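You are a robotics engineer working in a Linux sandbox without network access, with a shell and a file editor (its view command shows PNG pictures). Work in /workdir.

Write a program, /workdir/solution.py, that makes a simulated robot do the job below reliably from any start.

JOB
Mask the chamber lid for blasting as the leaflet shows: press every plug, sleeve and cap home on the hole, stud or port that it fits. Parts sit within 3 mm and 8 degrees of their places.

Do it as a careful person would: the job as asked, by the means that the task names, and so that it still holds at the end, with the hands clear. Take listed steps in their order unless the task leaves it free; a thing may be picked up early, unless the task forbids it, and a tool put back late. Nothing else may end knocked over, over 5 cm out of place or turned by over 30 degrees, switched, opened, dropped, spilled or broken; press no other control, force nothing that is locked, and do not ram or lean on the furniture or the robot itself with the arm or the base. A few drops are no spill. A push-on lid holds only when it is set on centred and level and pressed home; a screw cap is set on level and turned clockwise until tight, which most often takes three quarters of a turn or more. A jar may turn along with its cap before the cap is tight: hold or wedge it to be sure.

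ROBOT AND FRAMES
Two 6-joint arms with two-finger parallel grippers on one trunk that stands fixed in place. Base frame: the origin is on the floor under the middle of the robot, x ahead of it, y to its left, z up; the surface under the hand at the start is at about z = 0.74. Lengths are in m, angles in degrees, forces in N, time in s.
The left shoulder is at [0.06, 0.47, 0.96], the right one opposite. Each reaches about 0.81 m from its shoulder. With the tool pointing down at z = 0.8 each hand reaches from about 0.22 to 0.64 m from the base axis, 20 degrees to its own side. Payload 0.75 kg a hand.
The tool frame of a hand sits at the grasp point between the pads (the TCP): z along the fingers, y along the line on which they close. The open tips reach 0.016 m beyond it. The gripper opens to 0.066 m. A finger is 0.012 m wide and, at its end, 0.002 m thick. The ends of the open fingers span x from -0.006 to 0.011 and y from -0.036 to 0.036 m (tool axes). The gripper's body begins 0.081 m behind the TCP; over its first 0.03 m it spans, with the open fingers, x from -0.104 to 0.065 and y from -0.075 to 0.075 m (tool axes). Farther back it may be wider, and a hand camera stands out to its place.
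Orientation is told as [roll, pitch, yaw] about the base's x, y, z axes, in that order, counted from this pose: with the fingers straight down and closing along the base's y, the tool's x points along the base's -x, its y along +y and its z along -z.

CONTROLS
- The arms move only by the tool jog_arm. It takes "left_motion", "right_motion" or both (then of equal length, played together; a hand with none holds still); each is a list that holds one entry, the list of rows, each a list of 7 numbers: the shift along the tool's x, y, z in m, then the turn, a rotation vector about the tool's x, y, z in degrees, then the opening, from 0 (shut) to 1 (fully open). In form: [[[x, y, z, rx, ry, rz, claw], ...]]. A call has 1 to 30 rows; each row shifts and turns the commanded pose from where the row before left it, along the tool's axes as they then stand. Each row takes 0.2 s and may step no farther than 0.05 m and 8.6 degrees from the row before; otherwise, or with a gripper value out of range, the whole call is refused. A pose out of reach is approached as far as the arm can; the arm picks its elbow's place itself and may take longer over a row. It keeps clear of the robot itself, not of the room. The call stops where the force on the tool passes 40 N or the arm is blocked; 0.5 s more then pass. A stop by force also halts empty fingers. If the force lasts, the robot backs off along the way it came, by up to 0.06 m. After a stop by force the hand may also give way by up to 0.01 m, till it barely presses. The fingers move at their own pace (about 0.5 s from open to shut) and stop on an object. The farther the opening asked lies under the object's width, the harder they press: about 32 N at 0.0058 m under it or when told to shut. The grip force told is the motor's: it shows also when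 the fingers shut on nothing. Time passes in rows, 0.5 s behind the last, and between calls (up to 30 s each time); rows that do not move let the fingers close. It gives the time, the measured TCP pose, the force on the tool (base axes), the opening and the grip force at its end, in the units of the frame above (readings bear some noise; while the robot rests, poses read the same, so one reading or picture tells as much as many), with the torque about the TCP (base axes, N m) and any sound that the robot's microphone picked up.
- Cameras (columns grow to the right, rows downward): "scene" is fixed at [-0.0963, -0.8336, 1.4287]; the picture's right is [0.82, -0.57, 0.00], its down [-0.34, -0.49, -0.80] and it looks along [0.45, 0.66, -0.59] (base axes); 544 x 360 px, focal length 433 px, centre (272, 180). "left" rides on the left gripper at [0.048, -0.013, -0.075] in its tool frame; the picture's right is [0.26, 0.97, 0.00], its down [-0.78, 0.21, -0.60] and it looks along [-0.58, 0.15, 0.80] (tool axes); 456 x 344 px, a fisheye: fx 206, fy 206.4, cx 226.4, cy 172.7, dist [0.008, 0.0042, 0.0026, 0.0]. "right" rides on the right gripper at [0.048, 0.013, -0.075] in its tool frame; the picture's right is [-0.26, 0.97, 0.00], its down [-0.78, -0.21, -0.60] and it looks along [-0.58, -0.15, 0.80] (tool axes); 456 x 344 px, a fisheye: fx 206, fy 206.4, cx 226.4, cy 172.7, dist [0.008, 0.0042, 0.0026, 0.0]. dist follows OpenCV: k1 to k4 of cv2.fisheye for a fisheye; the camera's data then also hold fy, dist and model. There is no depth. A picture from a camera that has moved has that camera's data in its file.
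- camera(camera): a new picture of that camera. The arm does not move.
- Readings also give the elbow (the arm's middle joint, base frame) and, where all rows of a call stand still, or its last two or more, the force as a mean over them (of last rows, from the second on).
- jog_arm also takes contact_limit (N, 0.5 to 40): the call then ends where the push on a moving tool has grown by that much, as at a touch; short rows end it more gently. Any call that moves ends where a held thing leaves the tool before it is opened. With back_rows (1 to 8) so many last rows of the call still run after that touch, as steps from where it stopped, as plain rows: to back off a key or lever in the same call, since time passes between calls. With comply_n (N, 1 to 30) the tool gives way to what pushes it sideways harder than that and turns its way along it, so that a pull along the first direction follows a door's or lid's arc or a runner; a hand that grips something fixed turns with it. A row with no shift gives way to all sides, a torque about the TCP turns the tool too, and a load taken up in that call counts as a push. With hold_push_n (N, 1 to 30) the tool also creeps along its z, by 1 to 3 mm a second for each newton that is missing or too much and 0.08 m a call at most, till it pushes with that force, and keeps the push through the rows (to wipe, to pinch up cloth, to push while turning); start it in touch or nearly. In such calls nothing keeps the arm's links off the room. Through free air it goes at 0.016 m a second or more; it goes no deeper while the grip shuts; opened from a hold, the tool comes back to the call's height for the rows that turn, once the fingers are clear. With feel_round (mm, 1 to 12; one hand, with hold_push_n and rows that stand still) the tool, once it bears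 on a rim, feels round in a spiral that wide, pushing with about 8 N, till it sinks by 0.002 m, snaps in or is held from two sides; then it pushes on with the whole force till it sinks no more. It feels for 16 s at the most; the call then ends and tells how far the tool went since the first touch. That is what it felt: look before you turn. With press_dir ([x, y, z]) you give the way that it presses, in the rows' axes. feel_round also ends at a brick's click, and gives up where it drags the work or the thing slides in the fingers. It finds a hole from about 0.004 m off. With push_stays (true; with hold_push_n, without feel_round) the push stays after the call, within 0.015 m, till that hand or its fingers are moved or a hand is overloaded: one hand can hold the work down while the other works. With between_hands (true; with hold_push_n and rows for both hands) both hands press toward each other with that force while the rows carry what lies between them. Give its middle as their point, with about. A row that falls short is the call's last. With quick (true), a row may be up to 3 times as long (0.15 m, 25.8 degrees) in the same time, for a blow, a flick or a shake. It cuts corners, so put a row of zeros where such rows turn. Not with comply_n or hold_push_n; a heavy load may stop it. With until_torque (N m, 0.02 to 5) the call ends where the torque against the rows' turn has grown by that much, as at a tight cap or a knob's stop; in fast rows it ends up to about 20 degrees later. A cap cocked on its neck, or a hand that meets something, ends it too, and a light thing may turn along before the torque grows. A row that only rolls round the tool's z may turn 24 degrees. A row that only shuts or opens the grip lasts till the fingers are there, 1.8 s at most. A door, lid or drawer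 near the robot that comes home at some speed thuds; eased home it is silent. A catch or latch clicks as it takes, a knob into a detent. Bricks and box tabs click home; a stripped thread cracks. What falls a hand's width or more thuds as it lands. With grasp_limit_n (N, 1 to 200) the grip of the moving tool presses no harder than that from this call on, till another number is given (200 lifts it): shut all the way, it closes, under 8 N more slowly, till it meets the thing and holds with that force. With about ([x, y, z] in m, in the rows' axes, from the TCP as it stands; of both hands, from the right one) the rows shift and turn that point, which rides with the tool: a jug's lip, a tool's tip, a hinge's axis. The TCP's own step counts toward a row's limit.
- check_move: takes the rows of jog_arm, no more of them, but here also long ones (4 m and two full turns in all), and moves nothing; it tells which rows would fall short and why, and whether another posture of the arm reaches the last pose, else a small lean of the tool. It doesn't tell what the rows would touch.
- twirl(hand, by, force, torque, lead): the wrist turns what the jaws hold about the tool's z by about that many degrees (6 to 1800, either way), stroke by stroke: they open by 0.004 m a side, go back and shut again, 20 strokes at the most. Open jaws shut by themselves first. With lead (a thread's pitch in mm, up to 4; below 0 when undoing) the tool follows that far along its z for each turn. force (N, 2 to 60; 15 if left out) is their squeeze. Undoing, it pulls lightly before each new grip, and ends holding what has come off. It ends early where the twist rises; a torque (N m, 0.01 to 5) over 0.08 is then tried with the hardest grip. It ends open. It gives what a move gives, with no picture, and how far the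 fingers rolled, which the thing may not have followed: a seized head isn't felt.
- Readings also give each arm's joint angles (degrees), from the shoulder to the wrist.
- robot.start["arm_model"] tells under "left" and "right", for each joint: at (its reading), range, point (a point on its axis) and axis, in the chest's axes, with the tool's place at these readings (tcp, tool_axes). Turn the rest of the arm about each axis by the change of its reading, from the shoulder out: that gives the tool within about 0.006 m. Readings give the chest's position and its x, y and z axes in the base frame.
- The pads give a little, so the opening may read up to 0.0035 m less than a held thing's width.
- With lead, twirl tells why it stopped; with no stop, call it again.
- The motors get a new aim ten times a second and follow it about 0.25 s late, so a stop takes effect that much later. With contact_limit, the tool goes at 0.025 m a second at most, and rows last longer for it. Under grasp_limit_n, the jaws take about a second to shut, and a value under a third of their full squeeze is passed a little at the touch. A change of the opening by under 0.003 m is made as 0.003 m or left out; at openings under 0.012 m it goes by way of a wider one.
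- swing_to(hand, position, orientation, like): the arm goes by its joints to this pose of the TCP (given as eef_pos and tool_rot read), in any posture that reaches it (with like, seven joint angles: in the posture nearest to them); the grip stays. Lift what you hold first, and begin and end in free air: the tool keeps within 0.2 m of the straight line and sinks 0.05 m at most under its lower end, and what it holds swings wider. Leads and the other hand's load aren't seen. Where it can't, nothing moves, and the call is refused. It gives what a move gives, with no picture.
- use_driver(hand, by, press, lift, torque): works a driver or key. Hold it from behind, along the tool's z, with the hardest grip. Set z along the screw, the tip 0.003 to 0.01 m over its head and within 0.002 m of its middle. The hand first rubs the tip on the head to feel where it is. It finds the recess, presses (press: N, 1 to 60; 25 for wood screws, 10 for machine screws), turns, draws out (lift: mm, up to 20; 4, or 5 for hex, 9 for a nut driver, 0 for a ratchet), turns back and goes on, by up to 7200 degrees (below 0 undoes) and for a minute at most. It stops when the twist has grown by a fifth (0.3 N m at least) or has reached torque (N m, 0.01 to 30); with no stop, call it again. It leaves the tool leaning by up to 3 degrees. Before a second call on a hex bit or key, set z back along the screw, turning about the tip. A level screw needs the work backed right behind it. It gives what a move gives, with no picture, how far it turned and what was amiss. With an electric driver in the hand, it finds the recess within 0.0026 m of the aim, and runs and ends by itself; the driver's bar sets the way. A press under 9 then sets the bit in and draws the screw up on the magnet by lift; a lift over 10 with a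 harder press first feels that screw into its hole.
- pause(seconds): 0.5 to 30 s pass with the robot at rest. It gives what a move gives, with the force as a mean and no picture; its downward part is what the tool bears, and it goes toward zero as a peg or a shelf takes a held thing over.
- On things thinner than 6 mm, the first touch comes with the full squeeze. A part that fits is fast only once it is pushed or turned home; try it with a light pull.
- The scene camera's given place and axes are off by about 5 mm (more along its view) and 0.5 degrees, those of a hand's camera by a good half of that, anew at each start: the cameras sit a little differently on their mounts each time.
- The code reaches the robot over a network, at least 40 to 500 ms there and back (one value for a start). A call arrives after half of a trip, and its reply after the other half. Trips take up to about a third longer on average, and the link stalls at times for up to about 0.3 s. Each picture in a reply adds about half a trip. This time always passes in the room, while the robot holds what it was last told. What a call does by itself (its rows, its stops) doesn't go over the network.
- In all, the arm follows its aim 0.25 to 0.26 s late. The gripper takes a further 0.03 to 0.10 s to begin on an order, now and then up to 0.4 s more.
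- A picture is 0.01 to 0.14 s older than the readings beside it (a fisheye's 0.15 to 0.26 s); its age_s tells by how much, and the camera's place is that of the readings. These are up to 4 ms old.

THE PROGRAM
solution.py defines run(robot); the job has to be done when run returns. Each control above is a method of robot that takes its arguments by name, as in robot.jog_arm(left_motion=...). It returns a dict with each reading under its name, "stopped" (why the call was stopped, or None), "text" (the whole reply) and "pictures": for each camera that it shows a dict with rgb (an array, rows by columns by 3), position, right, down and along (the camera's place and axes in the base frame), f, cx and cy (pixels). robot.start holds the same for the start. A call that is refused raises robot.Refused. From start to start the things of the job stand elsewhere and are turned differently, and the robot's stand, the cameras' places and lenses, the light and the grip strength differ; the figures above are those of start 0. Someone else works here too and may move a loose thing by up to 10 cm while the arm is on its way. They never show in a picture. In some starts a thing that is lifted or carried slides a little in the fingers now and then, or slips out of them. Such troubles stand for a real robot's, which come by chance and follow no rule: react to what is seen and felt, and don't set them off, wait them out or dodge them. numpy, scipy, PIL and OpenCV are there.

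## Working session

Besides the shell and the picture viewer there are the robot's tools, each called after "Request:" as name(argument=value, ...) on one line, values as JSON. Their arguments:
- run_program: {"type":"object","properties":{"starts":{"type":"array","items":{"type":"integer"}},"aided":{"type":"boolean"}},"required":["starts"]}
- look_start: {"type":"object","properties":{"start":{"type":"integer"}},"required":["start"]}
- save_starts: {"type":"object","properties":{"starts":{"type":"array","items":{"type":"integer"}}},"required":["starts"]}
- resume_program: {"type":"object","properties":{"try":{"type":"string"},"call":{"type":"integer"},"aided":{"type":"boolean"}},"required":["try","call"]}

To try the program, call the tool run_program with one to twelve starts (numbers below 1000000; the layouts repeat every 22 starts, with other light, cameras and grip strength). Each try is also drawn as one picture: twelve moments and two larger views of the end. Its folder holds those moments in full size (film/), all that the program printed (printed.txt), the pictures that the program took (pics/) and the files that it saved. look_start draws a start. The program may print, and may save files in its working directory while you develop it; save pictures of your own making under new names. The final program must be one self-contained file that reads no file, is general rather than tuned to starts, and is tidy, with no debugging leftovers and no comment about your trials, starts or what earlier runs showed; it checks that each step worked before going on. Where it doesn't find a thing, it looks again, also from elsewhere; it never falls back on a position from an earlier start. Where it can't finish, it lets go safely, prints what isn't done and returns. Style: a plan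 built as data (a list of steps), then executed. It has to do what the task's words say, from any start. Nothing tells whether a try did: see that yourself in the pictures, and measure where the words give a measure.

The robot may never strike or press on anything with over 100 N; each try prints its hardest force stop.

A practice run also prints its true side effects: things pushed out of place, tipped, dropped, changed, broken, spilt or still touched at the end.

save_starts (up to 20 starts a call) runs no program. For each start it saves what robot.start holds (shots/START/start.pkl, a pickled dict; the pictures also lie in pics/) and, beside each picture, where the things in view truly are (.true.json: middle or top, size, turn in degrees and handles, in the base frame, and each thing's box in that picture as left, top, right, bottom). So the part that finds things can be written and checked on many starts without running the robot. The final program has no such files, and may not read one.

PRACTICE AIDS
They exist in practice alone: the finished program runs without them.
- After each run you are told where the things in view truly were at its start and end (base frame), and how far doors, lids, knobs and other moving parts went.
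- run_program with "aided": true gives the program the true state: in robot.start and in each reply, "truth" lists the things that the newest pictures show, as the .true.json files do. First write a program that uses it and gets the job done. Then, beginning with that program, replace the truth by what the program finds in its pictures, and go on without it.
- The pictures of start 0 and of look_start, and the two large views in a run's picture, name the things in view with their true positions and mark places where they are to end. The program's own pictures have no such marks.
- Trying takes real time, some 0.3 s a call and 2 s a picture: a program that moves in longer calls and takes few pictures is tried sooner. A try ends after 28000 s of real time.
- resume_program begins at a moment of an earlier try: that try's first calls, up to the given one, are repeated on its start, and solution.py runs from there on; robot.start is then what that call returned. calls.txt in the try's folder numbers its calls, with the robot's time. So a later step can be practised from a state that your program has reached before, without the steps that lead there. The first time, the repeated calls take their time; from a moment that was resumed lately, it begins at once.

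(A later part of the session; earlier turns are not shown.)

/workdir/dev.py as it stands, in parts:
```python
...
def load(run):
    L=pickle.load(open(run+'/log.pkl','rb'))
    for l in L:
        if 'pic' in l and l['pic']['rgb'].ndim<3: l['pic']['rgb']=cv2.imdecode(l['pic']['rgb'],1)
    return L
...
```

```bash
cd /workdir && cat src/80_job.py exjob.py
```

```text
# ---------------------------------------------------------------- the job

SKEWS = (0, -12, 12, -24, 24)
FAIR_ROUTE, POOR_ROUTE, FAIR_GRIP = 6.0, 14.0, 6.0
TRIES_PER_STEP = 16


class Job(Hands):
    """The steps of the plan."""

    troubled = False

    def station_of(self, part):
        if part.hole:
            return Station(part.kind, part.pose, part.hole)
        return Station(part.kind, part.pose, skews=(0,) if part.kind in (SLOT_PLUG, *CAPS) else SKEWS)

    def bench_stops(self, kind):
        """Stations on free mat where a part can be laid or stood for a new grip."""
        stops = []
        for place, (rank, rest) in itertools.product(self.world.free_spots(), enumerate(kind.rests[:2])):
            turns = (0,) if kind.round and rest[1] % 180 == 0 else range(0, 360, 30)
            stops += [Station(kind, kind.resting(rest, turn * DEG, place), cost=0.5 + rank * kind.round) for turn in turns]
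        return stops

    def best_route(self, seat):
        """The part that is easiest to bring to this seat, the hops for that, and their cost."""
        world, kind = self.world, seat.kind
        taken = [part.hole for part in world.parts]
        goal = Station(kind, world.lid @ seat.home, seat)
        stops = [Station(kind, world.lid @ hole.home, hole) for hole in world.seats
                 if hole.takes(kind) and hole.kind is not kind and not hole.filled and hole not in taken]
        starts = {part: self.station_of(part) for part in world.loose(kind)}
        whims = min(max(self.setbacks - 1, 0), 4) * (self.chance.random((len(SIDES), len(grips_for(kind).costs))) - 0.3)
        for more_stops in (list, lambda: self.bench_stops(kind)):
            stops += more_stops()
            options = [(part, *find_route(self.arms, world.space(part), start, goal, stops, whims))
                       for part, start in starts.items()]
            part, route, cost = min(options, key=lambda option: min(option[2], 99) + option[0].failures
                                    - 3 * (option[0].hole is not None))
            if cost < FAIR_ROUTE:
                break
        return part, route, cost

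    def fetch(self, part):
        """Moves a part that lies awkwardly to free mat, or first a neighbour that is in the way."""
        world = self.world
        picture = self.view_from_above(part.middle)
        pictures = [picture] if picture and self.in_sight(part, picture) else []
        if pictures:
            self.refit(part, pictures)
        cost, side, tool, opening = rough_grip(self.arms, world.space(part), part)
        others = [other for other in world.parts if other is not part and np.linalg.norm(other.middle - part.middle) < 0.12]
        if cost > FAIR_GRIP and others:
            bare_cost, bare_side, bare_tool, bare_opening = rough_grip(self.arms, Space([BENCH, *world.fixtures()]), part)
            if bare_cost < FAIR_GRIP:
                q = joints_for(bare_side, bare_tool[None])
                part = min(others, key=lambda other: Space(piece_solids(other.kind, other.pose))
                           .arm_gap(bare_side, q, bare_opening, ROOMY)[0])
                pictures, (cost, side, tool, opening) = [], rough_grip(self.arms, world.space(part), part)
        if cost > FAIR_GRIP and not part.hole and (side is None or self.setbacks % 3 < 2):
            _, rake_side, tools = best_rake(self.arms, world.space(part), part, lambda: self.setbacks * self.chance.random())
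            if rake_side:
                return self.rake(part, rake_side, tools)
        if side is None:
            raise Trouble(f"a {part.kind.name} can't be got at")
        self.put_aside(self.take(part, side, tool, opening, pictures))

    def advance(self, seat):
        """Takes one part one hop nearer to being home on this seat."""
        world, kind = self.world, seat.kind
        for part in world.parts:
            if part.hole is seat:
                part.failures += 1
                return self.thumb(part) if part.kind is kind and part.failures % 3 else self.fetch(part)
        if not world.loose(kind):
            self.search(kind)
            return
        for part in world.loose(kind) if kind is SLEEVE else ():
            if part.usual and not part.hollow:
                self.check_ends(part)
            if not part.hollow:
                return self.fetch(part)
        part, route, cost = self.best_route(seat)
        part.failures += 1
        if cost > POOR_ROUTE or part.propped or part.failures % 3 == 0:
            return self.fetch(part)
        hop = route[0]
        arm = self.take(part, hop.side, hop.pose @ hop.grip, hop.opening)
        if abs(arm.opening + MM - hop.width) > 3.5 * MM:
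            raise Trouble(f"a {kind.name} is askew in the hand")
        centred = inverse(hop.grip)
        arm.load.held = shifted(centred, (apply(arm.load.held, kind.hold * EZ) - apply(centred, kind.hold * EZ)) * [1, 0, 1])
        self.measure_load(arm)
        if hop.target.seat:
            self.insert(arm, hop.target)
        else:
            self.put_down(arm, self.placing(arm, hop.target) @ inverse(arm.load.held))
        part.failures = 0

    def recover(self):
        """After a trouble: lifts and empties the hands, and looks again wherever a part is in doubt."""
        world, places = self.world, []
        for arm in self.arms.values():
            if arm.load and arm.opening < EMPTY:
                arm.load = None
                places.append(np.r_[arm.pose[:2, 3], BENCH_Z])
            if arm.room(world.space(), arm.q[None])[0] < ROOMY:
                self.rise(arm)
            if arm.load:
                self.put_aside(arm)
        for place in places + [part.middle for part in world.parts if np.isinf(part.distance)][:1]:
            self.review(place)

    def persist(self, action):
        """Repeats an action till it tells that all is done, recovering from troubles on the way."""
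        self.setbacks = 0
        for _ in range(TRIES_PER_STEP):
            try:
                if self.troubled:
                    self.recover()
                self.troubled = False
                if action():
                    return
            except Trouble:
                self.troubled = True
                self.setbacks += 1

    def awkward(self):
        """A part that no hand gets a good grip on once those before it are on the lid, or None."""
        world = self.world
        for part in world.parts:
            seats = [replace(seat, filled=KINDS.index(seat.kind) <= KINDS.index(part.kind)) for seat in world.seats]
            space = Space([BENCH, *world.fixtures(), *lid_solids(world.lid, seats)])
            station, grips = self.station_of(part), grips_for(part.kind)
            cost = min((station.holds(arm, space, grips)[0] + grips.costs).min() for arm in self.arms.values())
            if cost > FAIR_GRIP and rough_grip(self.arms, space, part)[0] > FAIR_GRIP / 2:
                return part

    def gather(self):
        """Brings out the parts that lie awkwardly while the lid is still bare."""
        self.persist(lambda: self.setbacks > 5 or (part := self.awkward()) is None or self.fetch(part))

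    def mask(self, name):
        seat = next(seat for seat in self.world.seats if seat.name == name)
        self.persist(lambda: seat.filled or self.advance(seat))

    def park(self):
        """Empties the hands and draws them back from the work."""
        self.persist(lambda: all(arm.parked for arm in [self.use(side) for side in SIDES]))


SEAT_NAMES = [seat.name for seat in lid_seats()]
# The seats stand in the leaflet's order, and come up a second time in case one is still bare.
PLAN = [("survey",), ("gather",), *(("mask", name) for name in 2 * SEAT_NAMES)]


def run(robot):
    job = Job(robot)
    try:
        for step, *details in PLAN:
            getattr(job, step)(*details)
    except (Trouble, robot.Refused) as trouble:
        print(f"Gave up: {trouble}")
    job.park()
    bare = [seat.name for seat in job.world.seats if not seat.filled]
    print("Not masked: " + ", ".join(bare) if bare else "The lid is masked.")

import pickle, time, traceback
SAID=[]; STATE={}
def say(*a): SAID.append(' '.join(str(x) for x in a))
def r1(x,s=MM): return np.round(np.asarray(x)/s,1).tolist()
class Late(BaseException): pass
LIMIT=3000
class Rec:
    def __init__(s,robot):
        s.robot=robot; s.start=robot.start; s.Refused=robot.Refused; s.log=[]; s.last=robot.start; s.arms={}; s.tag=''
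    def __getattr__(s,name):
        def call(**k):
            if s.last['clock']>LIMIT: raise Late()
            try: r=getattr(s.robot,name)(**k)
            except s.Refused as e: say('   REFUSED',name,str(e)[:150]); raise
            if name=='camera':
                c=k['camera']; pic=dict(r['pictures'][c]); pic['rgb']=cv2.imencode('.png',pic['rgb'])[1]
                s.log.append(dict(kind='cam',h=c,tag=s.tag,pic=pic,r={a:b for a,b in s.last.items() if a not in('pictures','truth','text','arm_model')},q={h:a.q.copy() for h,a in s.arms.items()},x=next(iter(s.arms.values())).calibration.x.copy() if s.arms else None))
            else:
                s.last=r; h=k.get('hand') or ('left' if 'left_motion' in k else 'right')
                s.log.append(dict(kind=name,h=h,tag=s.tag,k=k,aim=s.arms[h].aim.copy() if s.arms else None,r={a:b for a,b in r.items() if a not in('pictures','truth')}))
                if r['stopped']: say('   STOPPED',len(s.log),s.tag,r['stopped'])
                if 'out of reach' in r['text']: say('   REACH',len(s.log),s.tag,[l for l in r['text'].split('\n') if 'out of reach' in l][0][:140])
                for l in r['text'].split('\n'):
                    if 'heard' in l and l.strip()!='heard: snap': say('   HEARD',len(s.log),s.tag,l)
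            return r
        return call
def wrap(owner,name,after=None,before=None,tag=True):
    f=owner[name] if isinstance(owner,dict) else getattr(owner,name)
    def g(*a,**k):
        rb=STATE['rb']; old=rb.tag
        if tag: rb.tag=name
        pre=before(*a,**k) if before else None
        try: r=f(*a,**k)
        finally: rb.tag=old
        if after: after(r,pre,*a,**k)
        return r
    owner.__setitem__(name,g) if isinstance(owner,dict) else setattr(owner,name,g)
def N(): return len(STATE['rb'].log)
def lidxy(p): return r1(apply(inverse(STATE['job'].world.lid),p)[:2])
def snap(tag):
    w=STATE['job'].world; STATE.setdefault('worlds',[]).append(dict(n=N(),tag=tag,x=w.calibration.x.copy(),leaflet=w.leaflet,wall=w.wall,bars=list(w.bars),mat=w.mat,filled=[s.filled for s in w.seats],parts=[(p.kind.name,p.pose,p.distance) for p in w.parts],extra=[(p.hollow,p.hole and w.seats.index(p.hole)) for p in w.parts]))
def hopdesc(h):
    T=h.pose@h.grip; return '%s b%d l%d w%d>%s'%(h.side[0],round(np.arctan2(-h.grip[0,2],-h.grip[2,2])/DEG),np.arccos(-T[2,2])/DEG,h.opening/MM,'bench' if not h.target.seat else 'seat' if h.target.seat.kind is h.target.kind else 'hole')
def instrument():
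    G=globals()
    def trouble(s,m): Exception.__init__(s,m); say('  !! TROUBLE',N(),STATE['rb'].tag,m)
    Trouble.__init__=trouble
    def init(r,pre,job,robot): STATE['job']=job; robot.arms=job.arms
    wrap(Lookout,'__init__',init)
    wrap(Job,'survey',lambda r,p,j:(snap('survey'),say('survey',N(),[sum(p.kind is k for p in j.world.parts) for k in KINDS],len(j.world.bars),len(j.world.wall),len(j.world.mat))))
    wrap(Job,'mask',lambda r,p,j,n:None,lambda j,n:say('==',n,N(),'t',STATE['rb'].last['clock']))
    wrap(Job,'best_route',lambda r,p,j,s:(snap('route'),say(' route',N(),lidxy(r[0].middle),'%.1f'%r[2],[hopdesc(h) for h in r[1]],'%.0fs'%(time.process_time()-p))),lambda j,s:time.process_time())
    wrap(Job,'fetch',None,lambda j,p:(snap('fetch'),say(' fetch',N(),p.kind.colour,lidxy(p.middle))))
    wrap(G,'rough_grip',lambda r,p,*a:say('  rough %.1f'%r[0],r[1],r[2] is not None and 'lean %d slope %d open %d'%(np.arccos(-r[2][2,2])/DEG,np.arcsin(r[2][2,1])/DEG,r[3]/MM)))
    wrap(G,'fit_part',lambda r,p,*a,**k:STATE.setdefault('shares',[]).append(round(float(r[1]),2)),tag=False)
    wrap(Job,'refit',lambda r,p,j,part,pics:say('  refit',N(),max(STATE['shares'][-2:]),r1(part.middle-p),round(rotvec(r[:3,:3])[2]/DEG)),lambda j,part,pics:part.middle,tag=False)
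    wrap(Job,'take',lambda r,p,*a:say('  took',N(),r1(r.opening)))
    def fh(r,p,pic,kind,tool,held):
        tip=kind.points[:,2].min()*EZ; STATE['rb'].log[-1]['held']=(kind.name,held,r[0]); say('  held',N(),'%.2f'%r[1],'tip',r1(apply(r[0],tip)-apply(held,tip)),'turn',r1(np.cross(held[:3,2],r[0][:3,2]),DEG))
    wrap(G,'fit_held',fh,tag=False)
    wrap(G,'bore_darkness',lambda r,p,*a:r is not None and say('  bore',N(),round(r,2)),tag=False)
    def st(arm):
        home=STATE['home']; k=arm.load.part.kind; tip=k.points[:,2].min()*EZ; E=inverse(home)@arm.pose@arm.load.held
        return '%s tilt %.0f F %s'%(r1(apply(E,tip)-tip),angle_between(E[:3,2],EZ)/DEG,np.round(np.array(arm.reply[arm.side+'_ft_force'])@home[:3,:3]).astype(int).tolist())
    def lined(r,p,j,arm,station):
        if r is None: return say('  lined',N(),'SLID')
        STATE['home']=r; say('  lined',N(),st(arm),'lean %d'%(np.arccos(-arm.pose[2,2])/DEG),'lid',r1(r[:3,3]-station.pose[:3,3]))
    wrap(Job,'line_up',lined)
    wrap(Job,'enter',lambda r,p,j,arm,home:say('  enter',N(),r,st(arm)))
    wrap(Job,'press',lambda r,p,j,arm,*a:say('  press',N(),'SNAP' if arm.snaps>a[-1] else 'NO SNAP',st(arm) if arm.load else 'top %s F %s'%(r1(apply(inverse(a[1])@arm.pose,a[0])),np.round(np.array(arm.reply[arm.side+'_ft_force'])@a[1][:3,:3]).astype(int).tolist())))
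    wrap(Arm,'bear',lambda r,p,arm,pt,f,rad=0,*a:say('    bear',N(),round(np.linalg.norm(f)),rad/MM,st(arm) if arm.load else '%s %s'%(r1(apply(arm.pose,pt)-p),np.round(arm.reply[arm.side+'_ft_force']).astype(int).tolist())),lambda arm,pt,*a:apply(arm.pose,pt),tag=False)
    for n in('put_down','put_aside','review','search','check_ends','recover','gather','thumb','draw_out','rake'): wrap(Job,n,None,lambda *a,n=n,**k:say('  '+n,N()))
    wrap(Job,'awkward',lambda r,p,j:say('  awkward',r and (r.kind.colour,lidxy(r.middle))))
    wrap(G,'best_rake',lambda r,p,*a:say('  best_rake %.1f'%r[0],r[1],r[1] and r1((r[2][-1]-r[2][0])[:3,3])))
    wrap(Arm,'drag',lambda r,p,arm,*a:say('   drag',N(),p,'>',r1((arm.pose-a[0][-1])[:3,3]),arm.force),lambda arm,*a:(r1((arm.pose-a[0][0])[:3,3]),arm.force))
    wrap(Job,'review',lambda r,p,j,pl:(snap('review'),say('   now',[len(j.world.loose(k)) for k in KINDS])))
    for n in('measure_load','let_go','insert'): wrap(Job,n)
    wrap(G,'lip_shadow',lambda r,p,*a:r is not None and say('  lip',N(),round(r,2)),tag=False)
    wrap(World,'_take_in_stray',lambda r,p,w,pic,k,px:say('  stray',N(),k.colour,np.round(px),[(lidxy(q.middle),r1(q.middle[2]-BENCH_Z),round(np.arccos(q.pose[2,2])/DEG),q.propped,q.hole and q.hole.name) for q in w.loose(k) if (q,q.distance) not in p]),lambda w,pic,k,px:[(q,q.distance) for q in w.loose(k)],tag=False)
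    wrap(G,'cover',lambda r,p,*a:STATE['rb'].tag=='check_standing' and say('  standing',N(),[round(x[0],2) for x in r]),tag=False)
    wrap(Job,'check_standing')
    if 'more' in G: more()
real_run=run
def run(robot):
    rb=STATE['rb']=Rec(robot); np.set_printoptions(linewidth=200,suppress=True); instrument()
    try: real_run(rb)
    except Late: say('LATE')
    except BaseException: say(traceback.format_exc()); raise
    finally:
        if 'job' in STATE: say('END',N(),'t',rb.last['clock'],'cpu %.0f'%time.process_time(),'MB',__import__('resource').getrusage(0).ru_maxrss//1024,'unfilled',[s.name for s in STATE['job'].world.seats if not s.filled]); snap('end')
        pickle.dump(rb.log,open('log.pkl','wb')); pickle.dump(STATE.get('worlds'),open('worlds.pkl','wb')); open('say.txt','w').write('\n'.join(SAID)+'\n')
```

```bash
cd /workdir && cat src/45_world.py src/60_survey.py
```

```text
# ---------------------------------------------------------------- what lies on the bench

WORK_HALF_WIDTH = 0.56
ROUGH_TURNS = np.arange(-24, 25, 2) * DEG
LID_MARKS = plate_marks(LID_HALF, LID_HEIGHT, 0.028)
WALL_MARKS = np.array([(x, y, height, weight / 80) for y in np.linspace(-0.18, 0.18, 40)
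                       for x, height, weight in ((-0.008, 0, -1), (-0.02, 0, -1), (0, 0.012, 1), (0, 0.03, 1))])


def find_lid(pictures):
    """The lid's rough frame, from a search over the whole bench."""
    foot, _ = spot(pictures, LID_MARKS, (0.5, 0), (0.25, 0.5), ROUGH_TURNS)
    return shifted(foot, LID_HEIGHT * EZ)


@dataclass(eq=False)
class Part:
    """A loose part. `distance` is that of the nearest view of it, `hole` the seat that it stands in, if any.

    `hollow` is the evidence that a sleeve's open end is the one that its frame takes for it.
    """
    kind: Kind
    pose: np.ndarray
    distance: float
    hole: Seat = None
    propped: bool = False
    hollow: float = 0.0
    failures: int = 0

    @property
    def middle(self):
        return apply(self.pose, self.kind.middle)

    @property
    def usual(self):
        """Whether the part rests in the commonest way of its kind."""
        return abs(self.pose[2, 2] - np.cos(self.kind.rests[0][1] * DEG)) < 0.2

    def move(self, pose):
        """Takes a newly measured frame; a sleeve or cap keeps what is known of its ends."""
        alike = pose[:3, 2] @ self.pose[:3, 2]
        self.pose = pose @ self.kind.end_for_end if self.kind in (SLEEVE, *CAPS) and alike < -0.5 else pose
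        self.hollow *= abs(alike) > 0.8


def cover(picture, kind, poses, slack):
    """For each pose, how well the part's silhouette covers its colour (1 at best) when slid by up to `slack`."""
    middle = apply(poses[0], kind.middle)
    scale = picture.focal[0] / picture.range_to(middle)
    margin, size = int(slack * scale) + 1, int(1.25 * np.linalg.norm(kind.half) * scale) + 4
    corner = picture.project(middle).round() - size
    pixels = corner + np.moveaxis(np.mgrid[-margin:2 * size + margin, -margin:2 * size + margin][::-1], 0, -1)
    seen = picture.shows(pixels)
    colour = (picture.sample(picture.score(kind.colour), pixels) * seen).astype(np.float32)
    found = []
    for pose in poses:
        mask = np.zeros((2 * size, 2 * size), np.uint8)
        for piece in kind.pieces:
            corners = (16 * (picture.project(apply(pose, piece)) - corner)).astype(np.int32)
            cv2.fillConvexPoly(mask, cv2.convexHull(corners), 1, shift=4)
        halo = cv2.dilate(mask, np.ones((3, 3)), iterations=int(4 * MM * scale) + 1).astype(np.float32)
        both, own, near = (cv2.matchTemplate(image.astype(np.float32), shape.astype(np.float32), cv2.TM_CCORR)
                           for image, shape in ((colour, mask), (seen, mask), (colour, halo)))
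        scores = both / np.maximum(own + near - both, 0.4 * mask.sum() + 1)
        row, column = np.unravel_index(scores.argmax(), scores.shape)
        found.append((float(scores.max()), picture.project(middle) + (column - margin, row - margin)))
    return found


def fit_lying(picture, kind, guess, propped=False):
    """Fits a part that rests on something level, or is propped up; gives its frame and how well it agrees (0 to 1)."""
    tilt, rise = (10, 6) if propped else (1, 1)
    spread = spread_about(guess, frame(None, apply(guess, kind.middle)), (tilt, tilt, 12), (6, 6, rise))
    pose, share = fit_part([picture], kind, guess, spread, (4, 3, 2, 2))
    return pose, min(share + 0.15, cover(picture, kind, [pose], 0)[0][0])


def recognise(picture, kind, pixel, level, propped=False):
    """Tries every way for a part to lie, or be propped up, at this pixel; gives the best frame and how well it agrees."""
    poses = []
    for rest in itertools.product((0,) if kind.round else (0, -30, 30), range(10, 180, 20)) if propped else kind.rests:
        height = apply(kind.resting(rest, 0, np.zeros(3)), kind.middle)[2]
        place = picture.on_level(pixel, level + height) - height * EZ
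        turns = (0,) if kind.round and rest[1] % 180 == 0 else range(0, 360, 15)
        poses += [kind.resting(rest, turn * DEG, place) for turn in turns]
    fits = []
    for (_, centre), pose in sorted(zip(cover(picture, kind, poses, 7 * MM), poses), key=lambda item: -item[0][0])[:3]:
        middle = apply(pose, kind.middle)
        fits.append(fit_lying(picture, kind, shifted(pose, picture.on_level(centre, middle[2]) - middle), propped))
    return max(fits, key=lambda item: item[1])


class World:
    """All that is known of the lid, the things that stand round it and the loose parts."""

    def __init__(self, lid, leaflet):
        self.calibration = Calibration(lid)
        self.seats = lid_seats()
        self.leaflet = leaflet
        self.wall = []
        self.bars = []
        self.parts = []
        self.mat = np.zeros((0, 3))

    @property
    def lid(self):
        return self.calibration.lid()

    def loose(self, kind):
        return [part for part in self.parts if part.kind is kind]

    def fixtures(self):
        return [leaflet_solid(self.leaflet), *self.wall, *lid_solids(self.lid, self.seats),
                *(post(bar, *half, 0, BAR_HEIGHT) for bar, half in self.bars)]

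    def things(self, without=None):
        loose = [solid for part in self.parts if part is not without for solid in piece_solids(part.kind, part.pose)]
        return self.fixtures() + loose

    def space(self, without=None):
        return Space([BENCH, *self.things(without)])

    def free_spots(self, without=None):
        """Roomy places on the mat: one handy for each arm, and one that both arms reach."""
        room = np.minimum(Space(self.things(without)).distance(self.mat + 6 * MM * EZ), 0.08)
        room -= 0.03 * np.linalg.norm(self.mat - self.lid[:3, 3], axis=1)
        reach = np.array([np.linalg.norm((self.mat - SHOULDER[side])[:, :2], axis=1) for side in SIDES])
        return [self.mat[np.argmax(room - drawback)]
                for drawback in (*(0.15 * abs(reach - 0.44)), 0.6 * np.maximum(reach.max(0) - 0.54, 0))]

    def read_lid(self, arm, picture):
        """Improves the calibration by this picture; gives the lid's frame as the picture shows it, or None."""
        guess, spread = self.calibration.expect(arm.side, arm.q)
        doubt = np.sqrt(np.trace(spread[3:, 3:]) + 0.01 * np.trace(spread[:3, :3]))
        reaches = (14, 10, 7, 5, 3, 2)[0 if doubt > 12 * MM else 1 if doubt > 2 * MM else 3:]
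        if doubt > 12 * MM:
            turns = rotvec(self.lid[:3, :3])[2] + np.arange(-10, 11, 2) * DEG
            foot, _ = spot([picture], LID_MARKS, self.lid[:2, 3], (0.06, 0.06), turns, 0.003)
            guess = inverse(picture.pose) @ shifted(foot, LID_HEIGHT * EZ)
        edges = lid_edges(self.seats)
        clear = ~Space(lid_solids(np.eye(4), self.seats)[2:]).blocks(inverse(guess)[:3, 3], edges[0], -1 * MM)
        T, information, share = fit_lid(picture, [column[clear] for column in edges], guess, 4 * spread, reaches)
        if share < (0.42 if doubt > 4 * MM else 0.3):
            return None
        self.calibration.add(arm.side, arm.q, T, information)
        picture.pose = self.calibration.camera(arm.side, arm.q)
        return picture.pose @ T

    def read_fixtures(self, pictures):
        """Finds the mat, the leaflet, the wall and the two bars."""
        grid = apply(self.lid, np.moveaxis(np.mgrid[-0.3:0.2:0.01, -0.5:0.5:0.01, 0:1], 0, -1)[:, :, 0]) * [1, 1, 0]
        mat = (mosaic(pictures, grid + BENCH_Z * EZ) < -0.3).astype(np.uint8)
        mat = cv2.erode(cv2.morphologyEx(cv2.medianBlur(mat, 3), cv2.MORPH_CLOSE, np.ones((9, 9))), np.ones((11, 11)))
        self.mat = grid[mat > 0] + BENCH_Z * EZ
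        turn = rotvec(self.lid[:3, :3])[2]
        self.leaflet, _ = spot(pictures, leaflet_marks(), self.leaflet[:2, 3], (0.06, 0.08),
                               turn + np.arange(-16, 17) * DEG, 0.003)
        wall, score = spot(pictures, WALL_MARKS, apply(self.lid, [0.33, 0.25, 0])[:2], (0.17, 0),
                           turn + np.arange(-10, 11) * DEG)
        self.wall = [post(wall @ frame(None, 0.1 * EX), 0.105, 1.5, 0, 0.6)] * (score > 0.9)
        for half, sense in zip(BARS_HALF, (1, -1)):
            bar, score = spot(pictures, plate_marks(half, BAR_HEIGHT, 0.012), apply(self.lid, [-0.05, sense * 0.31, 0])[:2],
                              (0.16, 0.14), np.arange(-90, 90, 2) * DEG, 0.002)
            self.bars += [(bar, half)] * (score > 1.1)

    def read_parts(self, picture):
        """Adds the parts that this picture shows on the mat, refits those that it shows better, and drops those gone."""
        fixtures = Space(self.fixtures())
        self.parts = [part for part in self.parts if not self._is_gone(picture, part)]
        for kind in KINDS:
            for pixel in self._patches(picture, kind, fixtures):
                self._take_in(picture, kind, pixel)

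    def read_strays(self, picture):
        """Looks for missing parts also on and against the lid and the bars, in whatever way they may lie."""
        for kind in KINDS:
            seats = [seat for seat in self.seats if seat.kind is kind]
            known = [self.lid @ seat.home for seat in seats if seat.filled]
            known += [part.pose for part in self.loose(kind) if np.isfinite(part.distance)]
            if len(known) < len(seats) and kind is not SLEEVE:
                solids = [solid for pose in known for solid in piece_solids(kind, pose)]
                for pixel in self._patches(picture, kind, Space([leaflet_solid(self.leaflet), *self.wall, *solids])):
                    self._take_in_stray(picture, kind, pixel)

    def _patches(self, picture, kind, ignored):
        """The middles of the patches that have the colour and about the size of this kind, apart from some solids."""
        pixels = np.argwhere((picture.score(kind.colour) > 0.5) & (picture.hidden == 0))[:, ::-1]
        places = picture.on_level(pixels, BENCH_Z + 6 * MM)
        near = (picture.range_to(places) < 0.42) & (abs(apply(inverse(self.lid), places)[:, 1]) < WORK_HALF_WIDTH)
        pixels = pixels[near][~ignored.blocks(picture.pose[:3, 3], places[near], 1.5 * MM)]
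        mask = np.zeros_like(picture.hidden)
        mask[pixels[:, 1], pixels[:, 0]] = 1
        count, labels, stats, centres = cv2.connectedComponentsWithStats(
            cv2.morphologyEx(mask, cv2.MORPH_OPEN, np.ones((3, 3))))
        areas = stats[:, cv2.CC_STAT_AREA] * (picture.range_to(picture.on_level(centres, BENCH_Z + 8 * MM))
                                              / picture.focal[0]) ** 2
        small, middling, large = np.sort(2 * kind.half)
        low, high = HUES.get(kind.colour, (-np.inf, np.inf))
        return [centres[k] for k in range(1, count) if 0.3 * small * middling < areas[k] < 2.6 * middling * large
                and low < np.percentile(hue_of(picture.smooth[labels == k]), 12) < high]

    def _is_gone(self, picture, part):
        pixels = picture.project(part.middle + 0.4 * (apply(part.pose, part.kind.points[::7]) - part.middle))
        return (not part.hole and picture.range_to(part.middle) < 0.3 and picture.shows(pixels).all()
                and not self.space(part).blocks(picture.pose[:3, 3], part.middle, 3 * MM)
                and picture.sample(picture.score(part.kind.colour), pixels[None]).max() < 0.3)

    def _take_in(self, picture, kind, pixel):
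        place = picture.on_level(pixel, BENCH_Z + 8 * MM)
        distance, size, eye = picture.range_to(place), np.linalg.norm(kind.half), picture.pose[:3, 3]
        if any(part.kind is kind and np.linalg.norm(part.middle - place) < size / 2 and part.distance < distance
               for part in self.parts):
            return
        pose, quality = recognise(picture, kind, pixel, BENCH_Z)
        fixtures, points, middle = Space(self.fixtures()), apply(pose, kind.points), apply(pose, kind.middle)
        whole = (picture.shows(picture.project(points)) & ~fixtures.blocks(eye, points)).mean()
        ring = np.r_[middle[:2], BENCH_Z] + circle(size + 12 * MM, 24)
        ring = picture.project(ring[~fixtures.blocks(eye, ring, 2 * MM)])
        on_mat = (picture.sample(picture.paleness[0], ring[None])[0] < -0.3)[picture.shows(ring)] if len(ring) else []
        if quality < 0.62 or whole < 0.7 or fixtures.distance(points).min() < -3 * MM:
            return
        if len(on_mat) < 4 or on_mat.mean() < 0.5:
            return
        if kind is SLEEVE and (len(on_mat) < 8 or on_mat.mean() < 0.72 or whole < 0.9):
            return
        found = Part(kind, pose, distance + 0.5 * max(0.85 - quality, 0) + 0.6 * (1 - whole))
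        found.distance += 0.06 * (not found.usual)
        self._list(found)

    def _take_in_stray(self, picture, kind, pixel):
        fixtures, level, options = Space(self.fixtures()), BENCH_Z, []
        for top, half in [*((shifted(bar, BAR_HEIGHT * EZ), half) for bar, half in self.bars), (self.lid, LID_HALF)]:
            if (abs(apply(inverse(top), picture.on_level(pixel, top[2, 3] + 8 * MM))[:2]) < half + 3 * MM).all():
                level = top[2, 3]
        place = picture.on_level(pixel, level + 8 * MM)
        distance = picture.range_to(place)
        picture.screen(fixtures, place, np.linalg.norm(kind.half))
        for seat in self.seats:
            pose = self.lid @ seat.home @ frame(None, 2 * MM * EZ)
            middle = apply(pose, kind.proud.middle)
            if seat.takes(kind) and not seat.filled and np.linalg.norm(picture.on_level(pixel, middle[2]) - middle) < 9 * MM:
                options.append((fit_lying(picture, kind.proud, pose)[1] + 0.1, Part(kind, pose, distance, seat)))
        for propped in (False, True):
            pose, quality = recognise(picture, kind, pixel, level, propped)
            points = apply(pose, kind.points)
            if -5 * MM < fixtures.distance(points).min() < 0.03 and picture.shows(picture.project(points)).mean() > 0.55:
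                options.append((quality - 0.08 * propped, Part(kind, pose, distance + 0.1, propped=propped)))
        quality, found = max(options, key=lambda option: option[0], default=(0, None))
        if quality > 0.62:
            self._list(found)

    def _list(self, found):
        twins = [part for part in self.parts if part.kind is found.kind
                 and np.linalg.norm(part.middle - found.middle) < 1.1 * np.linalg.norm(part.kind.half)]
        if not twins:
            self.parts.append(found)
        elif found.distance < twins[0].distance and not twins[0].hole:
            twins[0].move(found.pose)
            twins[0].distance, twins[0].hole, twins[0].propped = found.distance, found.hole, found.propped


# ---------------------------------------------------------------- looking round

class Trouble(Exception):
    """A step did not work."""


class Lookout:
    """Moves the hands' cameras round the bench and keeps the world up to date."""

    def __init__(self, robot):
        self.robot = robot
        self.chance = np.random.default_rng(0)
        self.pictures = [Picture(data, (0.5 if name == "scene" else 4) * DEG)
                         for name, data in robot.start["pictures"].items()]
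        lid = find_lid(self.pictures)
        leaflet, _ = spot(self.pictures, leaflet_marks(), lid[:2, 3] + (0.15, 0), (0.15, 0.55), ROUGH_TURNS)
        self.world = World(lid, leaflet)
        self.arms = {side: Arm(robot, side, self.world.calibration) for side in SIDES}

    def use(self, side):
        """Parks the other arm and gives this one."""
        for arm in self.arms.values():
            if arm.side != side and not arm.parked:
                arm.go(PARKED, self.world.space())
        return self.arms[side]

    def view(self, target, distances, dislike, sides=SIDES):
        """Takes a picture of a point from the viewpoint that is least awkward and least disliked."""
        space, options = self.world.space(), []
        for side, (rank, distance) in itertools.product(sides, enumerate(distances)):
            arm = self.arms[side]
            q, ways, costs = arm.viewpoints(space, target, distance)
            costs += rank + dislike(q, ways) + 0.15 * np.linalg.norm(q - arm.q, axis=1)
            options += [(costs[k], side, q[k]) for k in np.argsort(costs)[:3]]
        for _, side, q in sorted(options, key=lambda option: option[0])[:4]:
            arm = self.use(side)
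            arm.claw = 1.0
            if arm.go(q, space, still=1):
                return arm, arm.look()
        return None, None

    def slantness(self, q, ways):
        """A dislike of slant views, a little different each time."""
        return 3 * (1 - ways[:, 2]) + 0.6 * self.chance.random(len(q))

    def calibrate(self, side):
        """Looks at the lid in postures as different as may be, which shows how the arm truly stands."""
        postures, misses, taken = [], [], 0

        def sameness(q, ways):
            apart = [np.linalg.norm((q - other)[:, 3:] * [1, 1.5, 0.5], axis=1) for other in postures]
            return 4 * np.exp(-np.min(apart, 0) / (40 * DEG)) if apart else 3 * (1 - ways[:, 2])

        for _ in range(12):
            distances = (0.19, 0.24, 0.3, 0.36) if taken else (0.26, 0.32, 0.38)
            arm, picture = self.view(self.world.lid[:3, 3], distances, sameness, [side])
            if arm is None:
                break
            postures.append(arm.q)
            if self.world.read_lid(arm, picture) is not None:
                self.pictures.append(picture)
                taken += 1
            elif not self.world.calibration.views:
                misses.append(picture)
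                self.world.calibration.restart(find_lid(self.pictures + misses))
            if taken == 6:
                break
        for picture in self.pictures[3:]:
            picture.pose = self.world.calibration.camera(*picture.taken)
        if taken < 3:
            raise Trouble(f"the {side} hand's camera does not find the lid")

    def sweep(self, side=None):
        """Yields new pictures of those parts of the bench that the pictures so far show badly."""
        world, given_up = self.world, []
        grid = apply(world.lid, [(x, y, 8 * MM - LID_HEIGHT) for x in np.arange(-0.24, 0.25, 0.03)
                                 for y in np.arange(-0.51, 0.52, 0.03)])
        fixtures = Space(world.fixtures())
        grid = grid[(fixtures.distance(grid) > 8 * MM) & (grid[:, 0] > 0.22) & (grid[:, 0] < 0.76)]
        grid = grid[~fixtures.blocks(grid + 0.4 * EZ, grid)]
        if side:
            grid = grid[(grid[:, 1] - world.lid[1, 3] / 2) * np.sign(SHOULDER[side][1]) > 0]
        while True:
            unseen = np.ones(len(grid), bool)
            for picture in self.pictures:
                around = picture.project(grid[:, None] + circle(0.02, 4))
                unseen &= ~((picture.range_to(grid) < 0.33) & picture.shows(around).all(1) & (picture.doubt < DEG)
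                            & ~fixtures.blocks(picture.pose[:3, 3], grid, 4 * MM))
            for place in given_up:
                unseen &= np.linalg.norm(grid - place, axis=1) > 0.08
            if unseen.sum() < 3:
                return
            left = grid[unseen]
            target = left[np.exp(-((left[:, None] - left) ** 2).sum(2) / 0.12 ** 2).sum(1).argmax()]
            given_up.append(target)
            arm, picture = self.view(target, (0.22, 0.29), self.slantness, [side] if side else SIDES)
            if arm:
                self.pictures.append(picture)
                yield picture

    def survey(self):
        for side in SIDES:
            self.calibrate(side)
            list(self.sweep(side))
        list(self.sweep())
        self.world.calibration.pin()
        self.world.read_fixtures(self.pictures)
        del self.pictures[:3]
        while self.pictures:
            self.world.read_parts(self.pictures.pop(0))

    def view_from_above(self, place):
        return self.view(place, (0.18, 0.23, 0.29), self.slantness)[1]

    def review(self, place):
        """Looks at a place afresh, and forgets the doubtful parts that don't show there."""
        picture = self.view_from_above(place)
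        if picture:
            self.world.read_parts(picture)
            self.world.read_strays(picture)
        self.world.parts = [part for part in self.world.parts if np.isfinite(part.distance)]

    def search(self, kind):
        """Looks for a part of this kind on the lid, then over the whole bench."""
        self.pictures = []
        for place in apply(self.world.lid, [0.07 * EY, -0.07 * EY]):
            if not self.world.loose(kind):
                self.review(place)
        pictures = self.sweep()
        while not self.world.loose(kind):
            picture = next(pictures, None)
            if picture is None:
                raise Trouble(f"no loose {kind.name} is to be seen")
            self.world.read_parts(picture)
            self.world.read_strays(picture)

    def check_ends(self, sleeve):
        """Looks at a lying sleeve's ends in turn till it is clear which of them is open."""
        for sense in (1, -1, 1, -1):
            if abs(sleeve.hollow) > 1.5:
                break
            inward = sense * sleeve.pose[:3, 2]
            _, picture = self.view(sleeve.middle, (0.14, 0.18),
                                   lambda q, ways: 8 * (1 + ways @ inward) + self.chance.random(len(q)))
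            if not picture or not self.in_sight(sleeve, picture):
                continue
            self.refit(sleeve, [picture])
            for sign, end in ((1, sleeve.pose), (-1, sleeve.pose @ SLEEVE.end_for_end)):
                darkness = bore_darkness(picture, end)
                if darkness is not None and not self.world.space(sleeve).blocks(picture.pose[:3, 3], end[:3, 3], 2 * MM):
                    sleeve.hollow += sign * (2 if darkness > 0.22 else -1 if darkness < 0.08 else 0)
        if sleeve.hollow < 0:
            sleeve.pose, sleeve.hollow = sleeve.pose @ SLEEVE.end_for_end, -sleeve.hollow

    def in_sight(self, part, picture):
        """Masks what stands before a part in a picture; tells whether enough of the part is left."""
        kind = part.kind.proud if part.hole else part.kind
        picture.screen(Space(self.world.things(part)), apply(part.pose, kind.middle), np.linalg.norm(kind.half))
        return picture.shows(picture.project(apply(part.pose, kind.points))).mean() > 0.4

    def check_standing(self, part, picture):
        """Makes sure that a part has not fallen off the seat that it was left on."""
        if part.kind is not SLEEVE and self.in_sight(part, picture):
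            poses = [part.pose @ frame(None, height * MM * EZ) for height in (1, 4, 7)]
            if max(score for score, _ in cover(picture, part.kind.proud, poses, 1.5 * MM)) < 0.45:
                part.distance, part.hole = np.inf, None
                raise Trouble(f"a {part.kind.name} does not stand on its seat")

    def refit(self, part, pictures):
        """Measures a part anew in close pictures; gives the turn about the upright and the shift that this makes.

        Where the first picture has shown it, a later one that shows it badly, in the hand's shadow, changes nothing.
        """
        kind = part.kind.proud if part.hole else part.kind
        guesses, middle = [part.pose], apply(part.pose, kind.middle)
        if len(pictures) == 1:
            (_, centre), = cover(pictures[0], kind, guesses, 10 * MM)
            guesses.append(shifted(part.pose, pictures[0].on_level(centre, middle[2]) - middle))
        spreads = [spread_about(part.pose, frame(None, middle), (tilt, tilt, 10), (5, 5, rise))
                   for tilt, rise in ((1.5, 1), (8, 5) if part.propped else (1.5, 0.1))]
        fits = [fit_part(pictures, kind, *start, (7, 5, 3, 2, 2)) for start in itertools.product(guesses, spreads)]
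        leeway = (30 if part.propped else 7) * MM
        pose, share = max(fits, key=lambda fit: fit[1] - ((apply(fit[0], kind.middle) - middle)[2] / leeway) ** 2)
        if share < 0.5 or cover(pictures[-1], kind, [pose], 0)[0][0] < 0.4:
            if len(pictures) > 1:
                return np.eye(4)
            part.distance, part.hole = np.inf, None
            raise Trouble(f"a {kind.name} is not as it was seen")
        change = spun(EZ, rotvec(pose[:3, :3] @ part.pose[:3, :3].T)[2])
        change = shifted(change, apply(pose, kind.hold * EZ) - apply(change @ part.pose, kind.hold * EZ))
        part.pose = pose if part.propped else change @ part.pose
        if part.kind in CAPS and abs(part.pose[2, 2]) > 0.95 and len(pictures) == 1:
            self.check_side(part, pictures[0])
        return change

    def check_side(self, cap, picture):
        """Makes sure which side of a flat-lying cap is up."""
        shadow = lip_shadow(picture, cap.kind, cap.middle)
        if shadow is not None and (shadow > 0.32 if cap.usual else shadow < 0.2):
            cap.pose = cap.pose @ cap.kind.end_for_end
            raise Trouble(f"a {cap.kind.name} lies the other way up")
```

```bash
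cd /workdir && cat t45.py dev.py && python - <<'E'
import pickle
L=pickle.load(open('runs/029_start223/log.pkl','rb'))
for n in range(229,236):
    l=L[n]
    if l['kind']!='cam': print(n+1,l['kind'],l['tag'],{k:(v if 'motion' not in k else len(v[0])) for k,v in l['k'].items()}); print('   ', [x for x in l['r']['text'].split('\n') if not x.startswith(('left','chest','right_elbow','right_open','right_grasp'))])
E
```

```text
# t45.py RUN side a b [step]: joints, reading-aim
from dev import *
L=pickle.load(open(sys.argv[1]+'/log.pkl','rb')); h=sys.argv[2]
for n in range(int(sys.argv[3]),int(sys.argv[4]),int(sys.argv[5]) if len(sys.argv)>5 else 1):
    l=L[n-1]; r=l['r']
    if l['kind']=='cam' or l['h']!=h or l['aim'] is None: continue
    q=np.array(r[h+'_joint angles'])[[0,1,3,4,5,6]]*JOINT_SENSE[h]
    print(n,l['tag'][:7],l['kind'][:3],len(l['k'].get(h+'_motion',[[]])[0]),q,np.round(q-l['aim']/DEG,1),np.round(r[h+'_ft_force']),[x[:150] for x in r['text'].split('\n') if not any(x.startswith(k) for k in('left_','right_','clock','chest'))][:2])
import glob,pickle,sys,json,time
for _f in sorted(glob.glob('/workdir/src/*.py')): exec(compile(open(_f).read(),_f,'exec'))
from tools import *
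np.set_printoptions(linewidth=200,suppress=True)
def load(run):
    L=pickle.load(open(run+'/log.pkl','rb'))
    for l in L:
        if 'pic' in l and l['pic']['rgb'].ndim<3: l['pic']['rgb']=cv2.imdecode(l['pic']['rgb'],1)
    return L
def cams(run): return [l for l in load(run) if l['kind']=='cam']
def tread(h,r): return frame(Rotation.from_euler('xyz',r[h+'_tool_rot'],degrees=True).as_matrix(),r[h+"_eef_pos"])@TOOL_DOWN
def dots(p,uv,s=2,im=None,col=(0,0,255),r=1):
    if im is None: im=cv2.resize(p.rgb[...,::-1],None,fx=s,fy=s,interpolation=cv2.INTER_CUBIC)
    for u in uv:
        if abs(u).max()<2000: cv2.circle(im,(int((u[0]*s+(s-1)/2)*16),int((u[1]*s+(s-1)/2)*16)),int(16*r),col,-1,cv2.LINE_AA,4)
    return im
def pic_of(l,x=None):
    p=Picture(l['pic']); cal=Calibration(np.eye(4)); cal.x=l['x'] if x is None else x
    if l['h']!='scene': p.tool=cal.tool(l['h'],l['q'][l['h']]); p.pose=p.tool@cal.mount(l["h"]); p.hide(apply(p.tool,finger_skins(l["r"][l["h"]+"_opening"])))
    return p
def crop(p,P,half=45,s=4,uv=None):
    u=p.project(np.array(P)[None])[0]; M=np.array([[s,0,s*(half-u[0])],[0,s,s*(half-u[1])]],float)
    im=cv2.warpAffine(p.rgb[...,::-1],M,(2*half*s,2*half*s),flags=cv2.INTER_CUBIC)
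    for k,W in enumerate(uv or []):
        for w in W: cv2.circle(im,tuple(int(v*16) for v in M@[w[0],w[1],1]),16,[(0,0,255),(0,255,255),(255,0,255)][k],-1,cv2.LINE_AA,4)
    return im
def rect(p,T,xs,ys,s=10,grid=5):
    """picture resampled on plane z=0 of T; xs, ys ranges in mm; columns=x, rows=y"""
    X,Y=np.meshgrid(np.arange(xs[0],xs[1],1/s),np.arange(ys[0],ys[1],1/s)); P=apply(T,np.stack([X,Y,0*X],-1)*MM)
    uv=p.project(P).astype(np.float32); im=cv2.remap(p.rgb[...,::-1],uv[...,0],uv[...,1],cv2.INTER_CUBIC); return im
def ruled(im,xs,ys,s=10,grid=5):
    im=im.copy(); o=im.copy()
    for v in range(-300,300,grid):
        if xs[0]<=v<xs[1]: u=int((v-xs[0])*s); cv2.line(o,(u,0),(u,9999),(0,200,0) if v else (0,0,255)); cv2.putText(im,str(v),(u+1,10),0,.35,(0,0,255));cv2.putText(o,str(v),(u+1,10),0,.35,(0,0,255))
        if ys[0]<=v<ys[1]: u=int((v-ys[0])*s); cv2.line(o,(0,u),(9999,u),(0,200,0) if v else (0,0,255)); cv2.putText(im,str(v),(0,u-1),0,.35,(0,0,255));cv2.putText(o,str(v),(0,u-1),0,.35,(0,0,255))
    return cv2.addWeighted(im,.55,o,.45,0)
NAME={'small masking plug':SMALL_PLUG,'large masking plug':LARGE_PLUG,'stud sleeve':SLEEVE,'slot plug':SLOT_PLUG,'wide port cap':WIDE_CAP,'narrow port cap':NARROW_CAP}
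def truth_of(s):
    out=[]
    for f in glob.glob(f'/workdir/shots/*/pics/000_*.true.json'):
        if int(f.split('/')[3])%22==s%22:
            for t in json.load(open(f))['things']:
                if t['name'] in NAME and not any(o['name']==t['name'] and np.linalg.norm(np.subtract(o['centre'],t['centre']))<.008 for o in out): out.append(t)
    return out
def world_of(run):
    d=pickle.load(open(run+'/world.pkl','rb')); w=World(np.eye(4),d['leaflet']); w.calibration.x=d['x']; w.wall,w.bars=d['wall'],d['bars']
    w.parts=[Part(next(k for k in KINDS if k.name==n),P,ds) for n,P,ds in d['parts']]; return w
def topview(w,pics,s=1000):
    X,Y=np.meshgrid(np.arange(.82,.18,-1/s),w.lid[1,3]+np.arange(.58,-.58,-1/s),indexing='ij'); G=np.stack([X,Y,0*X+.748],-1); tot=0; ws=1e-9; F=Space(w.fixtures())
    for p in pics:
        uv=p.project(G); wt=p.shows(uv)/p.range_to(G)**8*(1-.999*cv2.resize(F.blocks(p.pose[:3,3],G[::4,::4]).astype(np.float32),G.shape[1::-1])); tot=tot+wt[...,None]*p.sample(p.sharp,uv); ws=ws+wt
    im=np.ascontiguousarray((tot/ws[...,None]).astype(np.uint8)[...,::-1]); px=lambda P:np.c_[(Y[0,0]-P[:,1])*s,(X[0,0]-P[:,0])*s].astype(np.int32)
    for T,h,c in w.fixtures():
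        B=apply(T,np.array(list(itertools.product((1,-1),repeat=3)))*h); cv2.polylines(im,[cv2.convexHull(px(B))],True,(255,0,255),1)
    for p in w.parts:
        for pc in p.kind.pieces: cv2.polylines(im,[cv2.convexHull(px(apply(p.pose,pc)))],True,(0,0,0) if p.kind.colour in('white','yellow') else (255,255,255),1)
    return im
def world_at(run,n):
    d=[w for w in pickle.load(open(run+'/worlds.pkl','rb')) if w['n']<=n][-1]; w=World(np.eye(4),d['leaflet']); w.calibration.x=d['x']; w.wall,w.bars,w.mat=d['wall'],d['bars'],d['mat']
    for s,f in zip(w.seats,d['filled']): s.filled=f
    w.parts=[Part(next(k for k in KINDS if k.name==n),P,ds) for n,P,ds in d['parts']]; return w
def outl(p,k,pose,sp=1.5):
    T=inverse(p.pose)@pose; return p.pixel(apply(T,outline(k.pieces,T,sp*MM)[0]))
def grid_of(ims,n,f='tmp/a.png'):
    ims=list(ims)
    while len(ims)%n: ims.append(0*ims[0])
    cv2.imwrite(f,np.vstack([np.hstack(ims[i:i+n]) for i in range(0,len(ims),n)]))
230 jog_arm press {'right_motion': 27}
    ['clock: 566.4', 'right_eef_pos: [0.4021, -0.2929, 0.8148]', 'right_tool_rot: [-2.9, -10.2, 5.4]', 'right_ft_force: [-0.2, -0.6, 21.8]', 'right_moment: [0.05, 0.22, -0.09]', 'right_joint angles: [31.0, 17.9, 0.0, 118.2, -11.8, 36.5, 34.8]', "right joints allow a turn about the tool's z of: [140.0, -210.0]", 'stops so far: 1, the hardest at 40 N']
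231 jog_arm press {'right_motion': 3}
    ['clock: 567.8', 'right_eef_pos: [0.401, -0.2939, 0.8142]', 'right_tool_rot: [-2.9, -9.8, 5.6]', 'right_ft_force: [0.7, 1.4, 20.7]', 'right_moment: [0.05, 0.04, -0.04]', 'right_joint angles: [30.9, 17.9, 0.0, 118.3, -11.4, 36.7, 34.2]', "right joints allow a turn about the tool's z of: [140.0, -210.0]", 'stops so far: 1, the hardest at 40 N']
232 jog_arm press {'right_motion': 3}
    ['clock: 569.7', 'right_eef_pos: [0.4, -0.2945, 0.8115]', 'right_tool_rot: [-2.9, -9.6, 4.9]', 'right_ft_force: [1.5, 0.2, 8.8]', 'right_moment: [-0.02, 0.09, -0.02]', 'right_joint angles: [30.8, 18.2, 0.0, 118.4, -11.4, 36.6, 34.9]', "right joints allow a turn about the tool's z of: [140.0, -210.0]", 'heard: snap', 'stops so far: 1, the hardest at 40 N']
233 jog_arm thumb {'right_motion': 2}
    ['clock: 570.9', 'right_eef_pos: [0.4087, -0.2881, 0.8255]', 'right_tool_rot: [-1.5, -11.9, 4.9]', 'right_ft_force: [0.1, 0.1, -1.7]', 'right_moment: [0.02, -0.07, 0.01]', 'right_joint angles: [30.8, 16.7, 0.0, 117.6, -11.0, 36.1, 34.4]', "right joints allow a turn about the tool's z of: [140.0, -210.0]", 'stops so far: 1, the hardest at 40 N']
234 jog_arm thumb {'right_motion': 9}
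    ['clock: 573.5', 'right_eef_pos: [0.4167, -0.2826, 0.8808]', 'right_tool_rot: [0.2, -15.2, 4.4]', 'right_ft_force: [0.0, 0.1, -2.3]', 'right_moment: [0.04, -0.05, -0.01]', 'right_joint angles: [30.9, 9.7, 0.0, 115.3, -9.8, 41.7, 33.0]', "right joints allow a turn about the tool's z of: [140.0, -200.0]", 'stops so far: 1, the hardest at 40 N']
235 jog_arm take {'right_motion': 15}
    ['clock: 578.0', 'right_eef_pos: [0.2953, -0.3164, 0.8052]', 'right_tool_rot: [3.2, 34.0, -26.4]', 'right_ft_force: [1.3, 0.7, 1.5]', 'right_moment: [-0.02, -0.05, -0.03]', 'right_joint angles: [15.9, 22.4, 0.0, 122.1, 28.0, 62.9, 24.2]', "right joints allow a turn about the tool's z of: [150.0, -200.0]", 'stops so far: 1, the hardest at 40 N']
```

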